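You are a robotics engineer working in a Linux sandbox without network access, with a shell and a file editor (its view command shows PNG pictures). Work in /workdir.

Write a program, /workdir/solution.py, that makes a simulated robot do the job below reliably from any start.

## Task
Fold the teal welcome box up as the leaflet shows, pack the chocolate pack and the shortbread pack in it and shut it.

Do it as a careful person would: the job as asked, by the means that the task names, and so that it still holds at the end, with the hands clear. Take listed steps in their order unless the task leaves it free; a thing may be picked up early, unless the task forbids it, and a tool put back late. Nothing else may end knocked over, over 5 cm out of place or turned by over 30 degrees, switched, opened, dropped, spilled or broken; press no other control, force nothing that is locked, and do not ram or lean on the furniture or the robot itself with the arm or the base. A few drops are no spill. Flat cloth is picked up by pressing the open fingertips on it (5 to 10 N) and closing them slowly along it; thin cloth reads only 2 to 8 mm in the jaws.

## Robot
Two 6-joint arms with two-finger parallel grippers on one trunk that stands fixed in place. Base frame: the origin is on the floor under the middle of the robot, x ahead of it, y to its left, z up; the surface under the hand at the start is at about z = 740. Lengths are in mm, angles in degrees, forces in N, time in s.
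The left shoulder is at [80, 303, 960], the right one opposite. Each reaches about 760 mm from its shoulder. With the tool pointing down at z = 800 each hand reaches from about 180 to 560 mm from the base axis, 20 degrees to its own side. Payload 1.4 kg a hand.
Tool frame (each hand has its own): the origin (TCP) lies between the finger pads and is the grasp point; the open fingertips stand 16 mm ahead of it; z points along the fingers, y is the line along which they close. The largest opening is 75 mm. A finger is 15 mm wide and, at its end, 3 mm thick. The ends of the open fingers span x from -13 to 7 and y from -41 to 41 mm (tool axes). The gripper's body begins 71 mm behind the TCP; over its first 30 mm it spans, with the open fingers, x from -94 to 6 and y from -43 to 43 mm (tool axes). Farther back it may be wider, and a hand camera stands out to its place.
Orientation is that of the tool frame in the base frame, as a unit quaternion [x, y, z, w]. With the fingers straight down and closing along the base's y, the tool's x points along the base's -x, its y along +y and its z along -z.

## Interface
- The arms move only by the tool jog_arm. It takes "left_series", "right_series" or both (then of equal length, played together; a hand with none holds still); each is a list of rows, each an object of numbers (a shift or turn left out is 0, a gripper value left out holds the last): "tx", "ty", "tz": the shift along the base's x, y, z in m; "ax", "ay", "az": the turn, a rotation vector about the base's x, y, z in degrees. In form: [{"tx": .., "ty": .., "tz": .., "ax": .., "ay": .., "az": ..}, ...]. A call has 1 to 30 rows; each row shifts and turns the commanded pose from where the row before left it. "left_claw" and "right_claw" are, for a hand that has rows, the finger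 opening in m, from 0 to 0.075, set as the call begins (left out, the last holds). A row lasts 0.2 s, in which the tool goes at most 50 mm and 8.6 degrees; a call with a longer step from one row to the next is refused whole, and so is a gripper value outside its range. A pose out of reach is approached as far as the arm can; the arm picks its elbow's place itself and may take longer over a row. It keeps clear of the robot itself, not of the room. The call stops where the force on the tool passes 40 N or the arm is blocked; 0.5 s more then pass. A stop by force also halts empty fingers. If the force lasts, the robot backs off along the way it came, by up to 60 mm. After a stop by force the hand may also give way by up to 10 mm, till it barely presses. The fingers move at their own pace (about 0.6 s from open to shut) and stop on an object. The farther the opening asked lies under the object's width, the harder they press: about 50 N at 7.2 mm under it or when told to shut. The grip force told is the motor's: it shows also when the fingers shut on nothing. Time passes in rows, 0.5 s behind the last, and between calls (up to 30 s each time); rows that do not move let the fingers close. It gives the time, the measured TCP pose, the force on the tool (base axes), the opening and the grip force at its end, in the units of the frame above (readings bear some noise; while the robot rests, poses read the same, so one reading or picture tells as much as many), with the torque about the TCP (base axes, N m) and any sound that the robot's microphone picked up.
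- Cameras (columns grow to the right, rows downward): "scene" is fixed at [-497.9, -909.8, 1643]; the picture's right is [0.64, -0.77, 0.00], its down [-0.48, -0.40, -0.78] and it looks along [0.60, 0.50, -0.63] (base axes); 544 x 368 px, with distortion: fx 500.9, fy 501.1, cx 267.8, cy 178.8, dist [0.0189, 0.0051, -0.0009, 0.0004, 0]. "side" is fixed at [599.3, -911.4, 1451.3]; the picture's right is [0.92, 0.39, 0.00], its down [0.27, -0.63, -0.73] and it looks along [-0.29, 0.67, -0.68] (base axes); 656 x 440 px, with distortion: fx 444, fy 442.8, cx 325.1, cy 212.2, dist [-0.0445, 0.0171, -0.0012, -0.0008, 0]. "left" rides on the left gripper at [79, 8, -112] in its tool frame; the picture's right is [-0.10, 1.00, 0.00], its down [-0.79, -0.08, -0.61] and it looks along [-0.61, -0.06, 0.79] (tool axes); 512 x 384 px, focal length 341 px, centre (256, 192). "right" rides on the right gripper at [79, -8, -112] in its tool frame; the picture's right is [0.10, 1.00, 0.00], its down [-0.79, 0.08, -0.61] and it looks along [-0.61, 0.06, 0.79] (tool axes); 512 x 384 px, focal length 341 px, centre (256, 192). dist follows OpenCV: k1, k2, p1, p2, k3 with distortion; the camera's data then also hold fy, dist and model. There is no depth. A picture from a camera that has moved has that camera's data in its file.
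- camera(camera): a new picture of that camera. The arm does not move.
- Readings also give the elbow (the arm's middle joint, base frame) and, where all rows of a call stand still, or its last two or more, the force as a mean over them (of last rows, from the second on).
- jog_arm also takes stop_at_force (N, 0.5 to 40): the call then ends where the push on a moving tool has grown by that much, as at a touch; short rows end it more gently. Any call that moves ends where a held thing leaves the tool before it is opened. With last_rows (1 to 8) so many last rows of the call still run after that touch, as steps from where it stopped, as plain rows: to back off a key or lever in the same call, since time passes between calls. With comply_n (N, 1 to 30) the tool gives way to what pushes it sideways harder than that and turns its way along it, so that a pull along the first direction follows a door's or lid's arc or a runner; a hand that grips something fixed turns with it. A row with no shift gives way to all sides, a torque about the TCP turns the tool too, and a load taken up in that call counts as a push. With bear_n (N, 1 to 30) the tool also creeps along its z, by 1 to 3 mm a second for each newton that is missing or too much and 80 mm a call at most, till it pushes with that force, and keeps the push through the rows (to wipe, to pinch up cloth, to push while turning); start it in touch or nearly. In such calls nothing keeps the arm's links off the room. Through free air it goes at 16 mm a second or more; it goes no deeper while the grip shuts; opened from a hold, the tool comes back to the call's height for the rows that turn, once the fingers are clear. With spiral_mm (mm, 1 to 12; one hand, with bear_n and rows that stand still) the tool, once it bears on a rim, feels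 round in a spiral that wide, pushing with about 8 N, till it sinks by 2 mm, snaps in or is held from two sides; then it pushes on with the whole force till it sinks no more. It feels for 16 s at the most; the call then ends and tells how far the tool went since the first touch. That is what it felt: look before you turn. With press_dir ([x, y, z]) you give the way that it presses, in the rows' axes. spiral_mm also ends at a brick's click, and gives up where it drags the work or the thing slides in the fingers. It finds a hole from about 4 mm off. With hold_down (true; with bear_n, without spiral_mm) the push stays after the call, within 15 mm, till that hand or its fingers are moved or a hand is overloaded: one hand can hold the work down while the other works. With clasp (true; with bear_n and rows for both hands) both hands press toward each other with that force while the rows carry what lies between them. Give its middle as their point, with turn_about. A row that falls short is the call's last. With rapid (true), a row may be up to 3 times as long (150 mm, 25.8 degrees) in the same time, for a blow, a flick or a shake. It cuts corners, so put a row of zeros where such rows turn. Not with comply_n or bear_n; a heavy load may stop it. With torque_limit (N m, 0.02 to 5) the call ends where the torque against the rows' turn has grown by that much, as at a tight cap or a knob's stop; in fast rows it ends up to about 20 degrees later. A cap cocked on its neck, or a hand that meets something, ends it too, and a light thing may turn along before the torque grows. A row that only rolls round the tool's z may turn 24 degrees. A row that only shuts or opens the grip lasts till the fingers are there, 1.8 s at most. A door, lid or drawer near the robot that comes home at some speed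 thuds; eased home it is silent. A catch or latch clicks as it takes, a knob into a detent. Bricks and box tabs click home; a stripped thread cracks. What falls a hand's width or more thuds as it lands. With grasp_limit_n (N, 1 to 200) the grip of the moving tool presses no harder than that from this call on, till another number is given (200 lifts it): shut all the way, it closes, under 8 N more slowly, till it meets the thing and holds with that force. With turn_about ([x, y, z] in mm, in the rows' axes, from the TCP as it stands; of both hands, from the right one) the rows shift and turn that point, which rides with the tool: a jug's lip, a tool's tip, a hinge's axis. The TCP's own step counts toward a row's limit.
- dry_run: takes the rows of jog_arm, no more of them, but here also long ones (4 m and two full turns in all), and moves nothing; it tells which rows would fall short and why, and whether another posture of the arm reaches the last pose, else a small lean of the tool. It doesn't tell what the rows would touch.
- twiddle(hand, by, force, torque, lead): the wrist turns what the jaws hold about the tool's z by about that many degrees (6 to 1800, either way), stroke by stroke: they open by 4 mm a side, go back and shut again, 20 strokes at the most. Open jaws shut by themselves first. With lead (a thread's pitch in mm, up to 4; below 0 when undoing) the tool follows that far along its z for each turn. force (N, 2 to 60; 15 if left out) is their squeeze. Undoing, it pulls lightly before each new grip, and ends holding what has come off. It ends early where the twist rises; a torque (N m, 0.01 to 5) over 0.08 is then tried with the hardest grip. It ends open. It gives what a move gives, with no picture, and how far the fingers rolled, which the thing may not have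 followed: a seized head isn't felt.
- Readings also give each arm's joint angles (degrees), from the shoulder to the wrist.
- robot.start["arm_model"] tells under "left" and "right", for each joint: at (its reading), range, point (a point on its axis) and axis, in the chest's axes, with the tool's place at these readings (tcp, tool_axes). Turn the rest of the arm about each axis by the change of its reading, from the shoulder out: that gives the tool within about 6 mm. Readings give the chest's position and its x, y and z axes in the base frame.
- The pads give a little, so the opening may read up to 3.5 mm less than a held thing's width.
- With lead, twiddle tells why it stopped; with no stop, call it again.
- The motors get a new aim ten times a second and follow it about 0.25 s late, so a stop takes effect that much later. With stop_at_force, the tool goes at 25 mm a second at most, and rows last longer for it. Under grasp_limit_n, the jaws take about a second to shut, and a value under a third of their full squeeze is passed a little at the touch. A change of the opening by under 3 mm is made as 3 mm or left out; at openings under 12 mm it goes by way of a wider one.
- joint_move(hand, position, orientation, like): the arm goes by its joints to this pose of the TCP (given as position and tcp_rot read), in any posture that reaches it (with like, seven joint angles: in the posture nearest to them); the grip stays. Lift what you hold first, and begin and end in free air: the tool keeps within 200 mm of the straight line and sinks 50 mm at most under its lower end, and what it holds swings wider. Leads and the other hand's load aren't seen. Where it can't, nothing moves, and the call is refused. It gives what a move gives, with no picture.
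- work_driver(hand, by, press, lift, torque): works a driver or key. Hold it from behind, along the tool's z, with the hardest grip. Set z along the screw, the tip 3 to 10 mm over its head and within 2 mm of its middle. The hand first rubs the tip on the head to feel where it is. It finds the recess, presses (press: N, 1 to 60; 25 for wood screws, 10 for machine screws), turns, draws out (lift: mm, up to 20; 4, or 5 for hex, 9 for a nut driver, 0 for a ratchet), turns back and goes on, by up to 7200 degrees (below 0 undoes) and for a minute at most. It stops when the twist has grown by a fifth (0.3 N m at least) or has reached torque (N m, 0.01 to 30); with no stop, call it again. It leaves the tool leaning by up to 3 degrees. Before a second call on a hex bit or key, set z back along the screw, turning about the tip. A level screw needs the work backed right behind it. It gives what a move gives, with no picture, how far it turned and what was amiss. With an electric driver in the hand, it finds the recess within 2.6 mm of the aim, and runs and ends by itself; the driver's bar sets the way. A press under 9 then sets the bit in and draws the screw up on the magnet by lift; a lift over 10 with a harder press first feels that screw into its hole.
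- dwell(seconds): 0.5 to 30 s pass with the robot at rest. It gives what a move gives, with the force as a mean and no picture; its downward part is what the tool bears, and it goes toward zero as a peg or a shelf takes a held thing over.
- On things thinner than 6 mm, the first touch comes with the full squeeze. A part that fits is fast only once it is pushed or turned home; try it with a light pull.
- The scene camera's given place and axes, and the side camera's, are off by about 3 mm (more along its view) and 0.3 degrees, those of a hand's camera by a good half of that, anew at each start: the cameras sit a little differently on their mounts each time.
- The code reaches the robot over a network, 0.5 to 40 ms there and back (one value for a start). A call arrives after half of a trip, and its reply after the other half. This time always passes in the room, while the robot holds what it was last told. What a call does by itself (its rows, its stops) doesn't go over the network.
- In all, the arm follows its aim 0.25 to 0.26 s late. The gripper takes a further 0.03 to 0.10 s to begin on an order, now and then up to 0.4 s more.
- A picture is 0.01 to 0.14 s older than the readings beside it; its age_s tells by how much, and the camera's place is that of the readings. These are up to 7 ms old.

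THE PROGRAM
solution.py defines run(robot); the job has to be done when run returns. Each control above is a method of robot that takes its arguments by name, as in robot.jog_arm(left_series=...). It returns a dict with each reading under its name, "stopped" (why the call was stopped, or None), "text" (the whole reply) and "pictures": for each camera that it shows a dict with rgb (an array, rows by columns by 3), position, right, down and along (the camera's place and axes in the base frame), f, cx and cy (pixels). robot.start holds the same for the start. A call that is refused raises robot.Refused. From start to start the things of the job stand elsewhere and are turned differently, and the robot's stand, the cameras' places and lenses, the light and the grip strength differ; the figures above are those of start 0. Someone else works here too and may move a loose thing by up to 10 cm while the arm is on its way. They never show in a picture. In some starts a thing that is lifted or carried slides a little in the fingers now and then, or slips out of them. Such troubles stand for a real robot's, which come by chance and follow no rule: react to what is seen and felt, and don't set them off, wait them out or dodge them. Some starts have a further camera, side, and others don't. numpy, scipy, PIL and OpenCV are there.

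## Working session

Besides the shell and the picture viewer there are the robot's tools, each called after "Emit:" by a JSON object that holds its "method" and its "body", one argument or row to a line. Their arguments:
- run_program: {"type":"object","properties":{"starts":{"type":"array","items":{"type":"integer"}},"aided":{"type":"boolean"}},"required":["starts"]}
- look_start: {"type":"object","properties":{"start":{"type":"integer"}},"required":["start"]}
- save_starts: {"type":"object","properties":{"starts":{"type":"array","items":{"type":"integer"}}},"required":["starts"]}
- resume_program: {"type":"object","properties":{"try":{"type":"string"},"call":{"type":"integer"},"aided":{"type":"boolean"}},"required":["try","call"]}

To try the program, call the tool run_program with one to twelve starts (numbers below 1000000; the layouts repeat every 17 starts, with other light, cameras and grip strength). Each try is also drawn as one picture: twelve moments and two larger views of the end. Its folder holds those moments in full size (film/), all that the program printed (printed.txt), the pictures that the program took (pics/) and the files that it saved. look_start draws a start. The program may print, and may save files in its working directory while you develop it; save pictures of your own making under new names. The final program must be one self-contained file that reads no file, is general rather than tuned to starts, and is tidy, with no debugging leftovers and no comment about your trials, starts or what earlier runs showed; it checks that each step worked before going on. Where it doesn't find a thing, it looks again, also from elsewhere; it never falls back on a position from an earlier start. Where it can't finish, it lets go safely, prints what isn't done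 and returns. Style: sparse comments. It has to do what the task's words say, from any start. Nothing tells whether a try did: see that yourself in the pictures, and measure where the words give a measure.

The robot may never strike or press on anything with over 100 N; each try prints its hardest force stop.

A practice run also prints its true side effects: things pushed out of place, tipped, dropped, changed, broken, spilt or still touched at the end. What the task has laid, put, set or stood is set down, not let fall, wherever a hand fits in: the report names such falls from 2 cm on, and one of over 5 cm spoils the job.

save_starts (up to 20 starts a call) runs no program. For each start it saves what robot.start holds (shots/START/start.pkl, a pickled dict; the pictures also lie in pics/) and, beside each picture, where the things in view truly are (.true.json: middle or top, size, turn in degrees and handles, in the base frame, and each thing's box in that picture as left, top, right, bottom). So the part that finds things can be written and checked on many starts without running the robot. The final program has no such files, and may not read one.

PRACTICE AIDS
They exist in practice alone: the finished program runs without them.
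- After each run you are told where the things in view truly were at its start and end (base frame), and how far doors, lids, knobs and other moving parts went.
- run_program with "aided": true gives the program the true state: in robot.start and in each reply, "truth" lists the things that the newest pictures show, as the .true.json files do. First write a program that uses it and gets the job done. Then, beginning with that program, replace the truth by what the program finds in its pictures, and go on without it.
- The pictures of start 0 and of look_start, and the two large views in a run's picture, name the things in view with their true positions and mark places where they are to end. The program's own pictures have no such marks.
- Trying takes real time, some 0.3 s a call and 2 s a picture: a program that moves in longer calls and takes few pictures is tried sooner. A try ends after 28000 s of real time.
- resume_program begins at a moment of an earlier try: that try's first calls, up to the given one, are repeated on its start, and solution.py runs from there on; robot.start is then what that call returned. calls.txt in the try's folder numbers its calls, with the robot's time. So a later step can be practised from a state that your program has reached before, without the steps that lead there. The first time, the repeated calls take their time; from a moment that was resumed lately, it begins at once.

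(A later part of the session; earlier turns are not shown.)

```bash
cd /workdir/dev; cat main.py; cat front.py
```

```text
from packs import *

# ---------------------------------------------------------------- the job

EARS = ['front ear+', 'front ear-', 'back ear+', 'back ear-']


class Job(Packer):
    def explore(self):
        """Find the leaflet and the blank, calibrate both arms on the blank, and find the table's rim and the packs."""
        fixed = [name for name in ('scene', 'side') if name in self.robot.start['pictures']]
        views = [self.belief.view(name, self.robot.start['pictures'][name]) for name in fixed]
        for tries in range(4):
            self.belief = Belief(self.arms, self.packs)
            for hand, sign in SIGN.items():
                if tries:
                    self.travel(hand, np.array([290, (380 - 90 * tries + 60) * sign, 1050]), leaning(0, 10, 180 - 25 * sign), 75)
                    views.append(self.belief.view(hand, self.picture(hand)))
                else:
                    self.park(hand)
            views += [self.belief.view(name, self.picture(name)) for name in fixed]
            leaflet, match = find_leaflet(views)
            self.fixtures = surface(leaflet_corners(leaflet if match > 0.25 else np.array([520, -150, 0.0])), 12)
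            self.belief.place[:], share = find_blank(views)
            self.note('found', None, leaflet, round(match, 2), self.belief.place, round(share, 2))
            if share > 0.45 and all(self.calibrate(hand) for hand in SIGN):
                break
            views = views[-len(fixed):]
        else:
            raise Trouble('the blank is not to be seen')
        self.look('scene')
        views = [self.peer('right', (300, -120), 340, OVERVIEW)]
        self.park('right')
        views += [self.peer('left', at, 340, OVERVIEW) for at in ((290, 130), (400, 400), (560, 130))]
        views = [view for view in views if view]
        self.rim = find_rim(views)
        if self.rim is None:
            raise Trouble('the table is not to be seen')
        self.note('rim', None, self.rim)
        for name in PACKS:
            if self.sight_pack(name, views) < 0.8:
                self.spot_pack(name)

    def calibrate(self, hand):
        self.park(OTHER[hand])
        seen = 0
        for tries in range(12):
            seen += self.survey(hand)
            if seen == 6:
                return True
            if tries > seen + 1:
                self.belief.loosen(8, 3)
                self.look('scene')
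        return False

    def next_step(self):
        """What the box needs next: where it should stand for that, the work, and the panel that is worked on."""
        angle = self.belief.angle
        if not self.locked():
            if self.bend() > 160 or angle('front') > 25 and self.bend() > 45:
                return (385, 0, 200), self.roll_front, 'front'
            for name, x in (('side-', 368), ('side+', 428)):
                if angle(name) < 74:
                    return (x, -20, 180), lambda: self.crease(name, 140, 32), name
            for name in EARS:
                if angle(name) < 72:
                    return (395, -20, 180), lambda: self.fold_ear(name), name
            if self.bend() < 22:
                return (395, -20, 180), lambda: self.pry('top', self.bend()), 'top'
            return (395, -20, 180), self.raise_front, 'front'
        if self.swing() > 162:
            return (None, self.press_lid, 'back') if self.swing() < 175 else None
        if self.squeezes > 2:
            return None, self.seat_front, 'front'
        if self.swing() > 60 and all(self.stowed(name) for name in PACKS):
            return (400, 10, 190), self.close, 'back'
        if angle('flap') < 44:
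            return (400, 10, 180), self.lift_lid if self.swing() > 12 or angle('flap') > 30 else self.raise_back, 'back'
        for name, place in (('wing+', (420, 20, 187)), ('wing-', (400, 30, 162))):
            if angle(name) < 48:
                return (place, lambda: self.fold_wing(name), name) if self.swing() > 15 else (None, self.lift_lid, 'back')
        for name in ('wing-', 'wing+'):
            if angle(name) < 84:
                return ((400, 10, 175), lambda: self.press_over(name, 150, 34), name) if self.swing() < 9 else (None, self.lay_lid, 'back')
        if self.swing() < 15:
            return (400, 10, 180), self.lift_lid, 'back'
        if self.squeezes:
            return None, self.seat_front, 'front'
        for name in sorted(PACKS, key=lambda name: name in self.loose()):
            if not self.stowed(name):
                return (400, 10, 180), lambda: self.stow(name), None
        return (400, 10, 190), self.close, 'back'

    def back_off(self, hand, rise):
        """Let go, and draw the fingers back along themselves, or else as nearly so as there is room."""
        arm, space = self.arms[hand], self.space(hand)
        if arm.width > 0.8:
            self.grip(hand, arm.width + 28)
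        p, R = arm.pose()
        least = min(space.gaps(arm.q, arm.width)[1] - 3, 15)
        for back, up in ((90, rise), (60, rise + 20), (35, rise + 45), (0, 60), (20, 20)):
            q, margin = arm.solve(p - back * R[:, 2] + up * UP, R)
            if margin > 0.03 and space.gaps(q, arm.width)[1] > least:
                return self.go(hand, p - back * R[:, 2] + up * UP, R, 10)

    def withdraw(self):
        """Take the hands clear, that one last which holds the box down."""
        for hand in sorted(SIGN, key=lambda hand: hand == self.holder):
            arm = self.arms[hand]
            for tries in range(4):
                try:
                    self.sync(arm)
                    if tries or self.space(hand).gaps(arm.q, arm.width)[0] < 60:
                        self.back_off(hand, 40 * bool(tries))
                    self.park(hand)
                    break
                except Trouble as trouble:
                    self.note('withdraw', None, trouble)

    def recover(self, name):
        self.withdraw()
        self.belief.loosen(10, 4, 4)
        if name == 'front' or self.locked() and self.swing() < 160:
            self.review_front('left')
        if name == 'back':
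            self.review_lid('right')
        elif name and name != 'front':
            self.check('left' if name in FRONT + EARS[:2] else 'right', name, 20)
        else:
            self.locate('left')

    def finish(self, until=lambda: False):
        troubles, name, done = 0, False, {}
        for _ in range(90):
            try:
                if name is not False:
                    self.recover(name)
                name = None
                if not self.locked():
                    self.clear_table()
                step = self.next_step()
                if step is None or until():
                    return
                place, work, panel = step
                done[panel] = done.get(panel, 0) + 1
                if done[panel] > REPEATS:
                    return self.note('LOOP', None, panel)
                if place:
                    self.bring(*place)
                name = panel
                work()
                name = False
                save(self, self.robot.n)
            except Trouble as trouble:
                self.note('TROUBLE', None, trouble)
                troubles += 1
                if troubles > TROUBLES:
                    raise
        raise Trouble('the work takes too many steps')


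TROUBLES, REPEATS = 8, 14
from ears import *


class Roll(Crease):
    """One fingertip pushes the inner wall over and down, the jaws close on the doubled wall, and the hand's heel presses it home."""
    hand, flip, reach, heel = 'left', -1, 36.0, np.array([-94, 0, -60.0])

    def __init__(self, cell, tilt, shift):
        super().__init__(cell.belief.state, 'front', shift)
        self.tilt, self.options = tilt, (tilt, shift)
        self.R = frame(-UP - np.tan(21 * RAD) * self.axis, self.out)
        self.corner, self.front, self.bend = lowest_corner(self.R, [0])[0], cell.belief.angle('front'), cell.bend()
        self.wide = 54 if self.bend < 80 else 45
        self.cost = abs(shift - 55) / 40 + abs(tilt - 30) / 60

    def tip(self, width):
        return np.array([self.corner, self.flip * width / 2, 16])

    def touch(self, front, bend, gap=0.0):
        reach = np.interp(front, (40, 90), (24, self.reach))
        return (self.origin + 49.2 * self.along(front) + 6.7 * self.along(front + np.clip(bend - 8, 0, 90)) +
                reach * self.along(front + bend) - (HALF + gap) * self.along(front + bend + 90))

    def pose(self, front, bend, gap=0.0):
        R = rot(-self.axis * self.tilt * np.clip((125 - bend) / 65, 0, 1) * RAD) @ self.R
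        return self.touch(front, bend, gap) - R @ self.tip(self.wide), R

    def behind(self, front, gap=0.0):
        """The outer fingertip at the front wall."""
        R = rot(-self.axis * self.tilt * RAD) @ self.R
        return self.origin + 41 * self.along(front) - (HALF + gap) * self.along(front + 90) - R @ self.tip(-68), R

    def clamp(self, width, inside, height=18.0):
        """The inner fingertip so far inside the front wall's crease."""
        return self.origin - inside * self.out + height * UP - self.R @ self.tip(width), self.R

    def outline(self, shared=False):
        if self.bend > 160:
            return [(*self.clamp(34, 20, 85), 34, 0 * UP), (*self.clamp(34, 20), 34, -12 * UP)]
        first = (*self.pose(self.front, self.bend, 30), self.wide) if self.bend < 80 else (*self.behind(self.front, 12), 68)
        return [(*first, 0 * UP), (*self.clamp(12, 10), 12, -8 * UP)] + [(*self.pose(90, bend), self.wide, -12 * UP) for bend in (70, 95, 140)]


class Front(Ears):
    def bend(self):
        """How far the inner wall is turned against the front wall."""
        return self.belief.angle('top') + self.belief.angle('inner')

    def locked(self):
        return self.heard.count('click') > 1

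    def raise_front(self):
        """Carry the front wall up by the inner wall's edge, and then bend it well over at its top."""
        hand = self.work('raise the front', lambda: [
            Scoop(self, 'top', self.bend(), 'left', flip, lean, 0,
                  [({'top': low, 'inner': 0}, 0, 0), ({'top': 77}, 0, 0), ({'front': 90, 'top': 12}, 3, 7), ({'front': 50, 'top': 52}, 0, 0),
                   ({'front': 26, 'top': high}, -2, 8), ({'front': 40, 'top': 62, 'inner': 5}, 0, 0)], abs(lean) / 200 + (low - high) / 60, 4)
            for flip in (1, -1) for low in (65, 72) for high in (109, 116, 122) for lean in range(-45, 46, 15)],
            FRONT, lambda: self.weights('right', [(x, y) for x in (-30, 0, 30) for y in (-25, 0, 20)], 16))
        return self.check(hand, 'front')

    def stand_front(self, roll):
        """Push the front wall upright, by its inner wall or, if that is far over, from behind; give the bend that results."""
        hand = roll.hand
        if roll.bend < 80:
            self.travel(hand, *roll.pose(roll.front, roll.bend, 30), roll.wide)
            self.go(hand, *roll.pose(roll.front, roll.bend, 4), 10)
            self.follow({hand: [roll.pose(*stage) for stage in np.linspace((roll.front, roll.bend), (90, 80), 16)]})
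        else:
            p, R = roll.behind(roll.front, 12)
            self.travel(hand, p - 45 * R[:, 2], R, 68)
            self.go(hand, p, R, 10)
            self.follow({hand: [roll.behind(front) for front in np.linspace(roll.front, 94, 9)]})
            self.note('behind', hand)
            self.go(hand, *roll.pose(90, min(roll.bend, 128)), 6, claw=roll.wide)
        self.note('stood', hand)

    def turn_in(self, roll):
        """Push the inner wall down, as hard as it takes; give how far inside the fingertip ends."""
        hand, force, tip = roll.hand, 2.0, roll.tip(roll.wide)
        for bend in [bend for bend in (92, 104, 116, 128) if bend > roll.bend] + [140]:
            way = roll.along(bend + 180)
            for _ in range(7):
                with suppress(Slip):
                    self.follow({hand: [(*roll.pose(90, bend), force * way)]}, point=tip)
                p, R = self.arms[hand].pose()
                short = (roll.touch(90, bend) - p - R @ tip) @ way
                force = np.clip(force + np.clip(short / 5, -3, 2.5), 0, 18)
                if short < 5:
                    break
            self.note(f'roll {bend}', None, self.in_box(p + R @ tip), f'f {force:.1f} short {short:.0f}')
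        return (roll.origin - p - R @ tip) @ roll.out

    def press_home(self, roll, inside):
        """Close the jaws on the doubled wall, and press on its top till the tabs click into their slots."""
        hand, arm = roll.hand, self.arms[roll.hand]
        for width in (47, 40, 33, 27, 21, 15, 10):
            if width < arm.width:
                inside = min(inside - 0.5, width - HALF)
                with suppress(Slip):
                    self.follow({hand: [(*roll.clamp(width, inside), -3 * UP)]}, {hand: width})
                self.note(f'clamp {width}', hand, arm.grip, self.heard)
                if arm.width > 35 and arm.grip > 20:
                    return
        if arm.width > 12:
            self.grip(hand, 3)
        self.wait(8)
        self.note('waited', hand, arm.grip)
        for force, width in ((7, 10), (14, 10), (20, 10), (24, 10), (27, 10), (30, 10), (30, 5), (30, 10), (15, 14), (30, 10)):
            with suppress(Slip):
                self.follow({hand: [(*roll.clamp(10, 8, 14), -force * (UP + 0.2 * roll.out))] * 3}, {hand: width}, point=roll.heel)
                self.wait(2.5)
            self.note(f'down {force}', hand, arm.grip, arm.force, self.heard)
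            if self.locked() and force == 30:
                break

    def straddle(self, roll):
        self.travel(roll.hand, *roll.clamp(34, 20, 85), 34)
        self.go(roll.hand, *roll.clamp(34, 20, 24), 8)

    def lift_heel(self, roll, width):
        hand, inside = roll.hand, width / 2 + 3
        with suppress(Slip):
            self.follow({hand: [(*roll.clamp(width, inside), -force * UP) for force in (16, 8, 0)]}, point=roll.heel)
        self.grip(hand, max(36, self.arms[hand].width + 12))
        self.go(hand, *roll.clamp(width, inside, 125), 12)
        self.squeezes = 0

    def seat_front(self):
        """Press the inner wall back down: each grip on the doubled wall works its tabs a little out of their slots."""
        roll, _ = self.plan('press the inner wall down', lambda: [Roll(self, 30, shift) for shift in (45, 55, 62)], NAMES)
        self.straddle(roll)
        for forces in ((4, 8, 14, 20), (24, 27, 30, 30)):
            self.follow({roll.hand: [(*roll.clamp(34, 20, 14), -force * (UP + 0.2 * roll.out)) for force in forces]}, point=roll.heel)
            self.wait(2.5)
            self.note('seat', roll.hand, self.arms[roll.hand].force)
        self.lift_heel(roll, 34)
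        self.note('off', roll.hand)
        self.locate(roll.hand)

    def roll_front(self):
        ys, force = ((50, 106, 160), 14) if self.bend() < 80 else ((10, 30, 50), 18)
        roll, hold = self.plan('roll the inner wall in', lambda: [Roll(self, tilt, shift) for tilt in (28, 35) for shift in (45, 55, 62)],
                               NAMES, lambda: self.weights('right', [(x, y) for x in (-40, 0, 40) for y in ys], force))
        hand = roll.hand
        if roll.bend > 160:
            self.straddle(roll)
            self.press_home(roll, 20)
        else:
            self.stand_front(roll)
            self.press_home(roll, self.turn_in(roll))
        self.lift_heel(roll, 10)
        self.unhold(hold)
        self.note('off', hand)
        if self.locked():
            for name in FRONT + ['side+', 'side-', 'front ear+', 'front ear-']:
                self.belief.expect(name, 90, 4)
            return self.locate(hand)
        self.review_front(hand)

    def review_front(self, hand):
        """See whether the front wall and its inner wall have sprung back, and how far."""
        self.belief.loosen(4, 2, 5)
        self.review(hand, FRONT, [(50, 40, 12), (52, 35, 70), (52, 62, 50), (90, 84, 96), (45, 10, 40), (0, 20, 10), (20, 42, 65)])
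        if self.bend() < 160:
            self.heard = ''
            self.check(hand, 'front', 15)
            self.check(hand, 'inner', 20)
        else:
            self.locate(hand)
```

```bash
cd /workdir/dev; cat job.py; cat ears.py; cat lid.py; cat shut.py
```

```text
from plan import *


class Cell(Rig):
    """The robot with what it knows of the table."""

    def __init__(self, robot):
        super().__init__(robot)
        self.packs, self.fixtures, self.rim, self.holder, self.squeezes = {}, NOTHING, None, None, 0
        self.belief = Belief(self.arms, self.packs)
        self.random = np.random.default_rng(0)

    def spot(self, x, y, z=0.0):
        """A point of the box's frame (z over the table) in the room."""
        place = self.belief.place
        return rz(place[2]) @ [x, y, z] + [place[0], place[1], TABLE]

    def way(self, x, y, z=0.0):
        return rz(self.belief.place[2]) @ [x, y, z]

    def in_box(self, p):
        return (p - self.spot(0, 0)) @ rz(self.belief.place[2])

    def space(self, hand, skip=None, postures=None):
        """The room for a hand. Work on the panels in skip leaves these out, and lets the fingertips brush what they hang on."""
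        frames = [panel_frame(self.belief.state, name) for name in NAMES]
        clouds = {name: cloud @ R.T + t for name, cloud, (R, t) in zip(NAMES, PANEL_CLOUDS, frames)}
        brushed = clouds.pop(PANELS[skip[0]][0], NOTHING) if skip else NOTHING
        things = np.vstack([cloud for name, cloud in clouds.items() if name not in (skip or ())] +
                           [surface(pack.corners(), 6) for pack in self.packs.values()] + [NOTHING])
        other = self.arms[OTHER[hand]]
        return Space(self.arms[hand], other, postures or [(other.q, other.width)],
                     things if skip is None else things[things[:, 2] > TABLE + 8], brushed, self.fixtures)

    def beside(self, move):
        """The room for the other hand during a move."""
        arm = self.arms[move.hand]
        return self.space(OTHER[move.hand], (), [(arm.solve(*pose[:2])[0], pose[2]) for pose in move.outline(True)])

    def choose(self, moves, skip):
        """The moves that fit while the other hand is parked, best first. A move has a hand, an outline of poses and a cost."""
        spaces = {hand: self.space(hand, skip, [(ik(OTHER[hand], *HOME[OTHER[hand]])[0], 75)]) for hand in SIGN}
        for move in moves:
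            move.fit = spaces[move.hand].rate(move.outline())
        return sorted((move for move in moves if move.fit > 0), key=lambda move: move.cost - move.fit)

    def route(self, hand, goal, width, space=None, room=25.0):
        """Joint rows from here to the goal angles that keep clear of everything, or None."""
        arm, space = self.arms[hand], space or self.space(hand)
        start = arm.aim if arm.synced else arm.q
        first_width = max(width, arm.width)
        ends = np.array([space.gaps(start, first_width), space.gaps(goal, width)])

        def raised(q, by):
            p, R = fk(hand, q)
            inward = unit([60 - p[0], 300 * SIGN[hand] - p[1], 0])
            for lean, back in ((0, 0), (10, 0), (20, 0), (20, 40), (30, 80)):
                up, margin = ik(hand, p + by * UP + back * inward, rot(np.cross(UP, inward) * lean * RAD) @ R)
                if margin > 0.05:
                    return up
            return q

        def clear(rows, slack):
            tips = np.array([fk(hand, q)[0] for q in [start] + rows])
            gone = np.cumsum(np.linalg.norm(np.diff(tips, axis=0), axis=1))
            for q, s in zip(rows, gone):
                need = np.minimum(room, (ends + 0.25 * np.maximum([[s - slack], [gone[-1] - s - slack]], 0)).min(0) - 3)
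                if (np.array(space.gaps(q, first_width if s < 120 else width)) < need).any():
                    return False
            return True
        home = ik(hand, *HOME[hand])[0]
        detours = [(0, 0, []), (0, 60, []), (60, 0, []), (60, 60, []), (120, 120, []), (200, 200, []),
                   (60, 60, [home]), (140, 140, [home]), (220, 220, [home])]
        for slack, (first, last, via) in [(0, detour) for detour in detours] + [(70, detour) for detour in detours[3:]]:
            stops = [start] + ([raised(start, first)] if first else []) + via + ([raised(goal, last)] if last else []) + [goal]
            if clear([q for a, b in zip(stops, stops[1:]) for q in joint_line(hand, a, b, 20, 5)], slack):
                return [q for a, b in zip(stops, stops[1:]) for q in joint_line(hand, a, b)]
        return None

    def travel(self, hand, p, R, width=None, room=25.0):
        arm = self.arms[hand]
        if not arm.synced:
            self.sync(arm)
        goal, margin = arm.solve(p, R)
        rows = self.route(hand, goal, arm.width if width is None else width, room=room) if margin > 0.02 else None
        if rows is None:
            raise Trouble(f'the {hand} hand has no free way to {np.round(p)}')
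        self.run_rows(hand, rows, width)

    def run_rows(self, hand, rows, width=None):
        arm = self.arms[hand]
        rows = rows[:-1] + [rows[-1] + 0.3 * (([arm.aim] + rows)[-2] - rows[-1]), rows[-1]]
        moved = rows[-1] - ([arm.aim] * 3 + rows)[-4]
        if self.play({hand: [arm.command(q) for q in rows]}, None if width is None else {hand: width}):
            arm.learn(moved * (moved * arm.push > 0) * (np.abs(arm.push) == 1))

    def picture(self, name):
        return self.robot.camera(camera=name)['pictures'][name]

    def look(self, name, *sweep):
        return self.belief.update(name, self.picture(name), *sweep)[1] > SURE

    def worth(self, hand, q):
        """How much a picture from these joint angles would tell."""
        belief, arm = self.belief, self.arms[hand]
        blank = dict(rgb=np.zeros((384, 512, 3), np.uint8), f=340.6, cx=256, cy=192)
        kept, arm.q = arm.q, q
        view = belief.view(hand, blank)
        A = belief.sensitivity(hand, blank)
        arm.q = kept
        uv, _, J, _ = visible_edges(view, belief.place, belief.angles)
        J = J[view.inside(uv, 100, 15)]
        H = J.T @ J
        noise = np.diag(np.r_[np.full(3, 0.6), np.full(3, 0.12 * RAD), np.zeros(len(H) - 6)] ** 2)
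        H = H @ np.linalg.inv(np.eye(len(H)) + noise @ H)
        return np.linalg.slogdet(np.eye(len(H)) + A @ belief.P @ A.T @ H)[1] * min(1, len(J) / 60)

    def vantage(self, hand, centre, spread, distances, worth, sight=(-0.42, 0, 0.9), tries=24):
        """Take the hand's camera to the best of some places from which it sees a point."""
        arm, space = self.arms[hand], self.space(hand)
        if not arm.synced:
            self.sync(arm)
        unsure = np.sqrt(np.trace(self.belief.P[self.belief.SLOT[hand], self.belief.SLOT[hand]][3:6, 3:6])) > 4 * RAD
        options = []
        for _ in range(800):
            aim = centre + np.r_[self.random.uniform(-spread, spread, 2), 0]
            ahead = bearing(hand, aim)
            R = leaning(ahead + self.random.uniform(-90, 90), self.random.uniform(-10, 40), ahead + 180 + self.random.uniform(-95, 95))
            way = R @ unit(sight)
            p = aim - way * self.random.uniform(*distances) - R @ arm.mount[0]
            q, margin = ik(hand, p, R)
            if margin > 0.15 and way[2] < -0.5 and abs(p[1]) < 540 and min(space.gaps(q, 75)) > (60 if unsure else 35):
                options.append((worth(q, way) - 0.7 * np.abs(q - arm.q).max(), len(options), q))
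                if len(options) == tries:
                    break
        for _, _, q in sorted(options, reverse=True)[:6]:
            rows = self.route(hand, q, 75, space, 45 if unsure else 25)
            if rows:
                self.run_rows(hand, rows, 75)
                return True
        return False

    def survey(self, hand, at=None, spread=110.0, sweep=()):
        """Look at the box from where the hand's camera learns most about it."""
        return (self.vantage(hand, self.spot(0, 30) if at is None else at, spread, (210, 360), lambda q, way: self.worth(hand, q))
                and self.look(hand, *sweep))

    def peer(self, hand, at, distance, sight=(-0.42, 0, 0.9)):
        """A steep view of a point on the table, or None."""
        if self.vantage(hand, np.r_[at[:2], TABLE], 8, (distance, distance + 70), lambda q, way: -20 * way[2], sight):
            return self.belief.view(hand, self.picture(hand))
        return None

    def locate(self, hand):
        for tries in range(6):
            if self.survey(hand):
                return
            self.belief.loosen(5, 2, 2 * tries)
            if tries % 2:
                self.look('scene')
        raise Trouble('the box is not to be seen where it was')

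    def check(self, hand, name, spread=10.0):
        """See where a crease has come to rest."""
        self.belief.expect(name, self.belief.angle(name), spread)
        self.belief.loosen(6, 2)
        k, scores = NAMES.index(name), np.zeros(len(SWEEP))
        for tries in range(5):
            R, t = (part[k] for part in panel_frames(self.belief.place, self.belief.angles))
            seen = self.survey(hand, (R @ OUTLINES[k].mean(0) + t) * [1, 1, 0] + TABLE * UP, 45 + 15 * tries, (name, scores))
            lead = scores.max() - scores[np.abs(SWEEP - SWEEP[scores.argmax()]) > 12].max()
            if seen and lead > 16 - 4 * tries and self.belief.doubt(name) < 2 + tries:
                return self.belief.angle(name)
            self.belief.expect(name, self.belief.angle(name), spread)
            if not seen:
                self.belief.loosen(creases=6)
        raise Trouble(f'the {name} is not to be seen')

    def review(self, hand, names, shapes):
        """See which of some sets of angles these creases have; the first one takes the most room."""
        states, merits = [shaped(self.belief.state, dict(zip(names, shape))) for shape in shapes], np.zeros(len(shapes))
        middle = panel_frame(states[0], names[0])[0] @ OUTLINES[NAMES.index(names[0])].mean(0) + panel_frame(states[0], names[0])[1]
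        for _ in range(3):
            self.belief.assume(states[0])
            if self.vantage(hand, middle, 50, (270, 380), lambda q, way: self.worth(hand, q)):
                picture = self.picture(hand)
                for k, state in enumerate(states):
                    self.belief.assume(state)
                    for name in names:
                        self.belief.expect(name, self.belief.angle(name), 7)
                    merits[k] += self.belief.match(hand, picture, np.zeros(len(NAMES), bool))[1].merit
                self.note('review', None, merits)
            if np.diff(np.sort(merits))[-1] > 80:
                break
        self.belief.assume(states[merits.argmax()])

    def park(self, hand):
        if np.linalg.norm(self.arms[hand].pose()[0] - HOME[hand][0]) > 40:
            self.travel(hand, *HOME[hand])


def bearing(hand, p):
    return np.degrees(np.arctan2(p[1] - 300 * SIGN[hand], p[0] - 60))


OTHER = {'left': 'right', 'right': 'left'}
HOME = {h: (np.array([290, 400 * s, 990.0]), leaning(20 * s, 15, 180 + 20 * s)) for h, s in SIGN.items()}
from folds import *


class Ears(Folder):
    def twists(self, name, hand, shift, radii, leans):
        """Grips from the upper end of a panel's crease, which turn it over by the wrist."""
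        low, down = self.belief.angle(name), -np.sign(Crease(self.belief.state, name, 0).axis[2])
        return [Grip(self, name, hand, flip, down * (90 - lean), shift, radii[flip * down > 0],
                     [({}, 0, 0), ({name: high}, 0, 8), ({name: sets_to(high) + 3}, 0, 0)], abs(lean) / 200 + (142 - high) / 40)
                for flip in (1, -1) for high in (142, 132, 115, 95, 75, 60) for lean in leans if sets_to(high) > low + 4]

    def fold_ear(self, name):
        hand = 'left' if 'front' in name else 'right'
        spots = [(x, y) for x in (-40, 40) for y in (-106, -50, 50, 106, 190)]
        self.work(f'turn the {name}', lambda: self.twists(name, hand, 117 if '+' in name else -117, {True: 37, False: 26}, range(-30, 46, 15)),
                  carried_by('side' + name[-1]), lambda: self.weights(OTHER[hand], spots, 10))
        return self.check(hand, name)
from front import *

LID = carried_by('back')


class Lay:
    """Shut fingertips that push the open lid down onto the table."""
    hand = 'right'

    def __init__(self, cell, turn, lean):
        self.state, self.options, ahead = cell.belief.state, (turn, lean), cell.belief.place[2] / RAD + 180
        self.angles = {name: cell.belief.angle(name) for name in ('back', 'lid')}
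        self.R = leaning(ahead + turn, lean, ahead + 180)
        self.cost = abs(lean - 10) / 100 + abs(turn) / 300

    def pose(self, share, gap=0.0, force=0.0):
        R, t = panel_frame(shaped(self.state, {name: share * angle for name, angle in self.angles.items()}), 'lid')
        return R @ [0, 205, HALF + gap] + t - self.R @ lowest_corner(self.R, (-3, 3)), self.R, -force * UP

    def outline(self, shared=False):
        return [(*self.pose(*stage)[:2], 0, 0 * UP) for stage in ((1, 35), (0, 0), (0, 80))]


class Lid(Front):
    def swing(self):
        """The lid's angle from the table behind the box."""
        return self.belief.angle('back') + self.belief.angle('lid')

    def steadying(self):
        return self.choose([Prop(self, flip, lean, shift) for flip in (1, -1) for lean in range(-45, 46, 15) for shift in (-30, 0, 30)], FRONT)

    def raise_back(self):
        """Roll the tray over its back edge, so that the table folds the back wall up against it."""
        grip, _ = self.plan('roll the tray over', lambda: [
            Grip(self, 'front', 'right', flip, lean, shift, 22, [({}, 0, 0), ({'roll': high}, 0, 0), ({'roll': 0, 'back': sets_to(high)}, 0, 0)],
                 abs(lean) / 200 + abs(shift) / 500 - high / 40)
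            for flip in (1, -1) for lean in range(-45, 46, 15) for shift in (0, -25, 25) for high in (60, 70, 80, 88)], FRONT)
        hand, (p, R) = grip.hand, grip.pose(grip.states[0])
        if self.seize(grip):
            self.follow({hand: [(*grip.pose(state), -5 * UP) for state in grip.steps(1, 1.5)]}, point=(self.spot(0, 81.5) - p) @ R)
            self.note('roll', hand, np.degrees(rotvec(self.arms[hand].pose()[1] @ R.T)))
            self.wait(9)
            self.follow({hand: [grip.pose(state) for state in grip.steps(2)]})
            self.belief.assume(grip.states[-1])
            self.belief.expect('lid', self.belief.angle('lid'), 3)
        self.release(grip, grip.states[0])
        return self.check(hand, 'back')

    def lift_lid(self):
        """Carry the back wall upright by the lid's flap, and fold the flap in if it is not yet."""
        def grips():
            rest = self.belief.angle('flap')
            ends = [[({'back': back, 'flap': high}, 0, 8), ({'back': 40, 'flap': sets_to(high) + 3}, 0, 0)] for back, high in ((35, 110), (25, 110), (25, 95))]
            return [Scoop(self, 'flap', rest, 'right', flip, lean, shift,
                          [({'flap': low}, 0, 0), ({'back': 50, 'flap': flat}, 0, 0), ({'back': top}, 0, 8), ({'back': 50}, 0, 0)] + end,
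                          abs(lean) / 200 + (low - 2 * top - sum(end[0][0].values())) / 60 + abs(shift) / 1000 - flat / 300)
                    for flip in (1, -1) for lean in range(-45, 46, 15) for shift in (0, -25, 25) for flat in {0, min(round(rest), 20)}
                    for low in (max(rest, 20), max(rest + 12, 40)) for top in (90, 80) for end in ends]
        hand = self.work('take hold of the flap', grips, ['flap'] if self.swing() > 12 else LID[::-1], self.steadying)
        self.check(hand, 'back')
        return self.check(hand, 'flap')

    def fold_wing(self, name):
        hand = self.work(f'turn the {name}', lambda: [
            Scoop(self, name, self.belief.angle(name), 'right', flip, lean, shift,
                  [({name: low}, 0, 0), ({name: high}, 0, 9), ({name: sets_to(high) + 4}, 0, 0)], abs(lean) / 200 + (low - high) / 60 + abs(shift - 222) / 200)
            for flip in (1, -1) for low in (50, 60) for high in (98, 110, 125) for lean in range(-75, 76, 15) for shift in (222, 245)],
            [name], self.steadying)
        self.check(hand, 'back')
        return self.check(hand, name)

    def lay_lid(self):
        """Lay the lid back on the table, where its wings can be creased hard."""
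        lay, hold = self.plan('lay the lid down', lambda: [Lay(self, turn, lean) for turn in (-45, 0, 45) for lean in (0, 10, 20, 30)],
                              LID, self.steadying)
        self.travel(lay.hand, *lay.pose(1, 35)[:2], 0)
        self.follow({lay.hand: [lay.pose(1, 10)] + [lay.pose(share) for share in np.linspace(1, 0, 12)] + [lay.pose(0, 0, 4)]})
        self.wait(10)
        self.follow({lay.hand: [lay.pose(0, gap) for gap in (0, 10, 30, 60, 80)]})
        self.unhold(hold)
        self.belief.expect('lid', 0, 2)
        self.belief.expect('back', 0, 3)
        return self.check(lay.hand, 'back')
from lid import *


class Pin(Hold):
    """Shut fingertips on top of the front wall, leaning away from the lid's way."""
    within = 1.3

    def __init__(self, cell, x, turn, lean, spin):
        ahead = cell.belief.place[2] / RAD + 90 + turn
        self.hand, self.push, self.options = 'left', -14 * UP, (x, turn, lean, spin)
        self.R = leaning(ahead, lean, ahead + spin)
        self.tip = lowest_corner(self.R, (-3, 3))
        self.p = cell.spot(x, -74.5, 52.2) - self.R @ self.tip
        self.path = self.p[None]
        self.cost = abs(turn) / 100 + abs(x) / 100 + lean / 100


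class Shut:
    """The open jaws over the lid's end. One fingertip pushes the lid, whose angle counts from the table behind the box;
    near the end the other hooks the flap in."""
    hand, wide, narrow, reach, bent = 'right', 75.0, 64.0, 120.0, 114.0

    def __init__(self, cell, flip, side, x):
        self.state, self.flip, self.side, self.x, self.options = cell.belief.state, flip, side, x, (flip, side, x)
        self.rest, self.flap = cell.belief.angle('lid'), cell.belief.angle('flap')
        self.start = cell.belief.angle('back') + self.rest
        self.across, self.back = cell.way(1, 0), cell.way(0, 1)
        self.cost = abs(side) / 150 + abs(x) / 100

    def face(self, name, angle, y, flap=0.0, upright=90.0):
        """A point on the outer face of the lid or the flap, and the way into that face."""
        back = min(angle - self.rest, upright)
        R, t = panel_frame(shaped(self.state, {'back': back, 'lid': angle - back, 'flap': flap}), name)
        return R @ [self.x, y, -HALF] + t, R[:, 2]

    def pose(self, point, jaws, width):
        """The pushing fingertip at a point, with the other one lying from it along jaws."""
        R = rot(jaws * self.side * RAD) @ frame(np.cross(self.across, jaws), self.flip * jaws)
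        return point - R @ [lowest_corner(R, [0])[0] * bool(self.side), -self.flip * width / 2, 16], R

    def push(self, angle, width, gap=0.0, force=0.0, reach=reach):
        lean = np.interp(angle, (90, 150, 180), (35, 16, 10))
        point, way = self.face('lid', angle, 130.6 + reach)
        gap += (153 - reach) * max(np.tan((90 - lean - angle) * RAD), 0) if angle < 90 else 0
        return (*self.pose(point - gap * way, rot(-self.across * lean * RAD) @ -self.back, width), force * way)

    def hook(self, angle, flap):
        tip, _ = self.face('flap', angle, 283.7 + np.interp(angle, (152, 168), (30, 25)), flap, 86)
        end, down = self.face('lid', angle, 283.7, 0, 86)
        depth = (tip - end) @ down
        point = tip - depth * down + np.cross(self.across, down) * np.sqrt(self.narrow ** 2 - depth ** 2)
        return (*self.pose(point, unit(tip - point), self.narrow), min(max(flap - self.flap, 0) / 16, 4) * self.back - 1.5 * UP)

    def outline(self, shared=False):
        angles = (140,) if shared else np.linspace(self.start, 140, 5)
        return [(*self.push(angle, self.wide)[:2], self.wide, 0 * UP) for angle in angles] + [
            (*pose[:2], self.narrow, pose[2]) for pose in (self.hook(152, self.bent), self.hook(168, self.bent - 4), self.push(180, self.narrow, 0, 6))]


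class Closer(Lid):
    def hook_flap(self, shut):
        """Draw the flap in, and lower the lid till the flap's edge is behind the front wall."""
        arm, lead, tip = self.arms[shut.hand], np.zeros(3), np.array([0, shut.flip * shut.narrow / 2, 16])
        steps = [(152, flap) for flap in np.linspace(shut.flap, shut.bent, 4)] + [(158, shut.bent - 2), (163, shut.bent - 4), (169, shut.bent - 6)]
        for a, b in zip(steps, steps[1:]):
            poses = [shut.hook(*stage) for stage in np.linspace(a, b, 3)[1:]]
            for _ in range(4):
                with suppress(Slip):
                    self.follow({shut.hand: [(p + lead, R, force) for p, R, force in poses]}, rest=0, point=tip)
                (p, R, _), (at, axes) = poses[-1], arm.pose()
                short = p + R @ tip - at - axes @ tip
                lead = np.clip(lead + 0.7 * short, -25, [25, 25, 5])
                lead -= shut.back * min(lead @ shut.back + 5, 0)
                self.note('hook', 'left', np.round(b), self.in_box(p + R @ tip), self.in_box(at + axes @ tip))
                if b[1] < 100 or short @ shut.back < 3 and (b[0] < 169 or short[2] > -4):
                    break
                poses = poses[-1:]

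    def close(self):
        shut, pin = self.plan('shut the lid', lambda: [
            Shut(self, flip, side, x) for flip in (1, -1) for side in range(-30, 31, 15) for x in (-12, 12)], LID, lambda: self.choose([
                Pin(self, x, turn, lean, spin) for x in (-20, 20) for turn in range(-30, 31, 15) for lean in (52, 60) for spin in (90, 270)], NAMES), 8)
        hand, arm = shut.hand, self.arms[shut.hand]
        self.note('pinned', pin.hand, self.in_box(self.arms[pin.hand].pose()[0] + self.arms[pin.hand].pose()[1] @ pin.tip))
        p, R, _ = shut.push(shut.start, shut.wide, 14)
        self.travel(hand, p - 70 * R[:, 2], R, shut.wide)
        self.go(hand, p, R, 12)
        self.follow({hand: [shut.push(angle, shut.wide, 0, 1.0 * (angle > 90)) for angle in np.arange(shut.start, 145, 2)]})
        self.follow({hand: [shut.push(angle, shut.narrow, 0, 1) for angle in (146, 149, 152)]}, {hand: shut.narrow})
        self.wait(6)
        self.note('narrow', hand)
        save(self, 'half')
        if self.arms[pin.hand].pose()[0][2] < pin.p[2] - 14:
            raise Trouble('the fingers have slipped off the front wall')
        self.hook_flap(shut)
        with suppress(Slip):
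            self.go(hand, *shut.push(172, shut.narrow, reach=95)[:2], 8, 4, force=-2.5 * UP)
        self.note('unhooked', hand)
        self.follow({pin.hand: [(pin.p, pin.R, share * pin.push) for share in (0.6, 0.3, 0)]}, point=pin.tip)
        self.go(pin.hand, pin.p - 55 * pin.R[:, 2] + 4 * UP, pin.R, 10)
        for force in (3, 5, 8):
            self.follow({hand: [shut.push(180, shut.narrow, 0, force, 95)] * 2})
            self.note(f'home {force}', hand, arm.force)
        self.wait(12)
        self.follow({hand: [shut.push(180, shut.narrow, gap, 3 * (gap < 0), 95) for gap in (-1, 0, 15, 40, 70, 100, 140)]})
        self.note('free', hand)
        self.wait(6)
        self.belief.assume(shaped(self.belief.state, {'back': 52, 'lid': 50}))
        self.park(pin.hand)
        self.review_lid(hand)

    def press_lid(self):
        """Press a lid down whose flap is already behind the front wall."""
        for hand in SIGN:
            for hold in self.presses(hand, [[self.spot(x, -30, 53)] for x in (0, -25, 25)], 8, (0, 20), NAMES)[:1]:
                self.park(OTHER[hand])
                self.hold(hold)
                self.wait(12)
                self.unhold(hold)
                self.belief.assume(shaped(self.belief.state, {'back': 52, 'lid': 50}))
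                return self.review_lid(hand)
        raise Trouble('no hand can press the lid')

    def review_lid(self, hand):
        """See how far the lid stands open."""
        self.belief.loosen(6, 2, 3)
        self.review(hand, ['back', 'lid', 'flap'], [(52, 50, 58), (52, 50, 30), (48, 25, 60), (36, 0, 60), (3, 0, 60), (90, 62, 58), (90, 76, 96), (90, 89, 90)])
        for name in ('back', 'lid', 'flap') if self.swing() < 160 else ('lid',):
            self.check(hand, name, 8)
```

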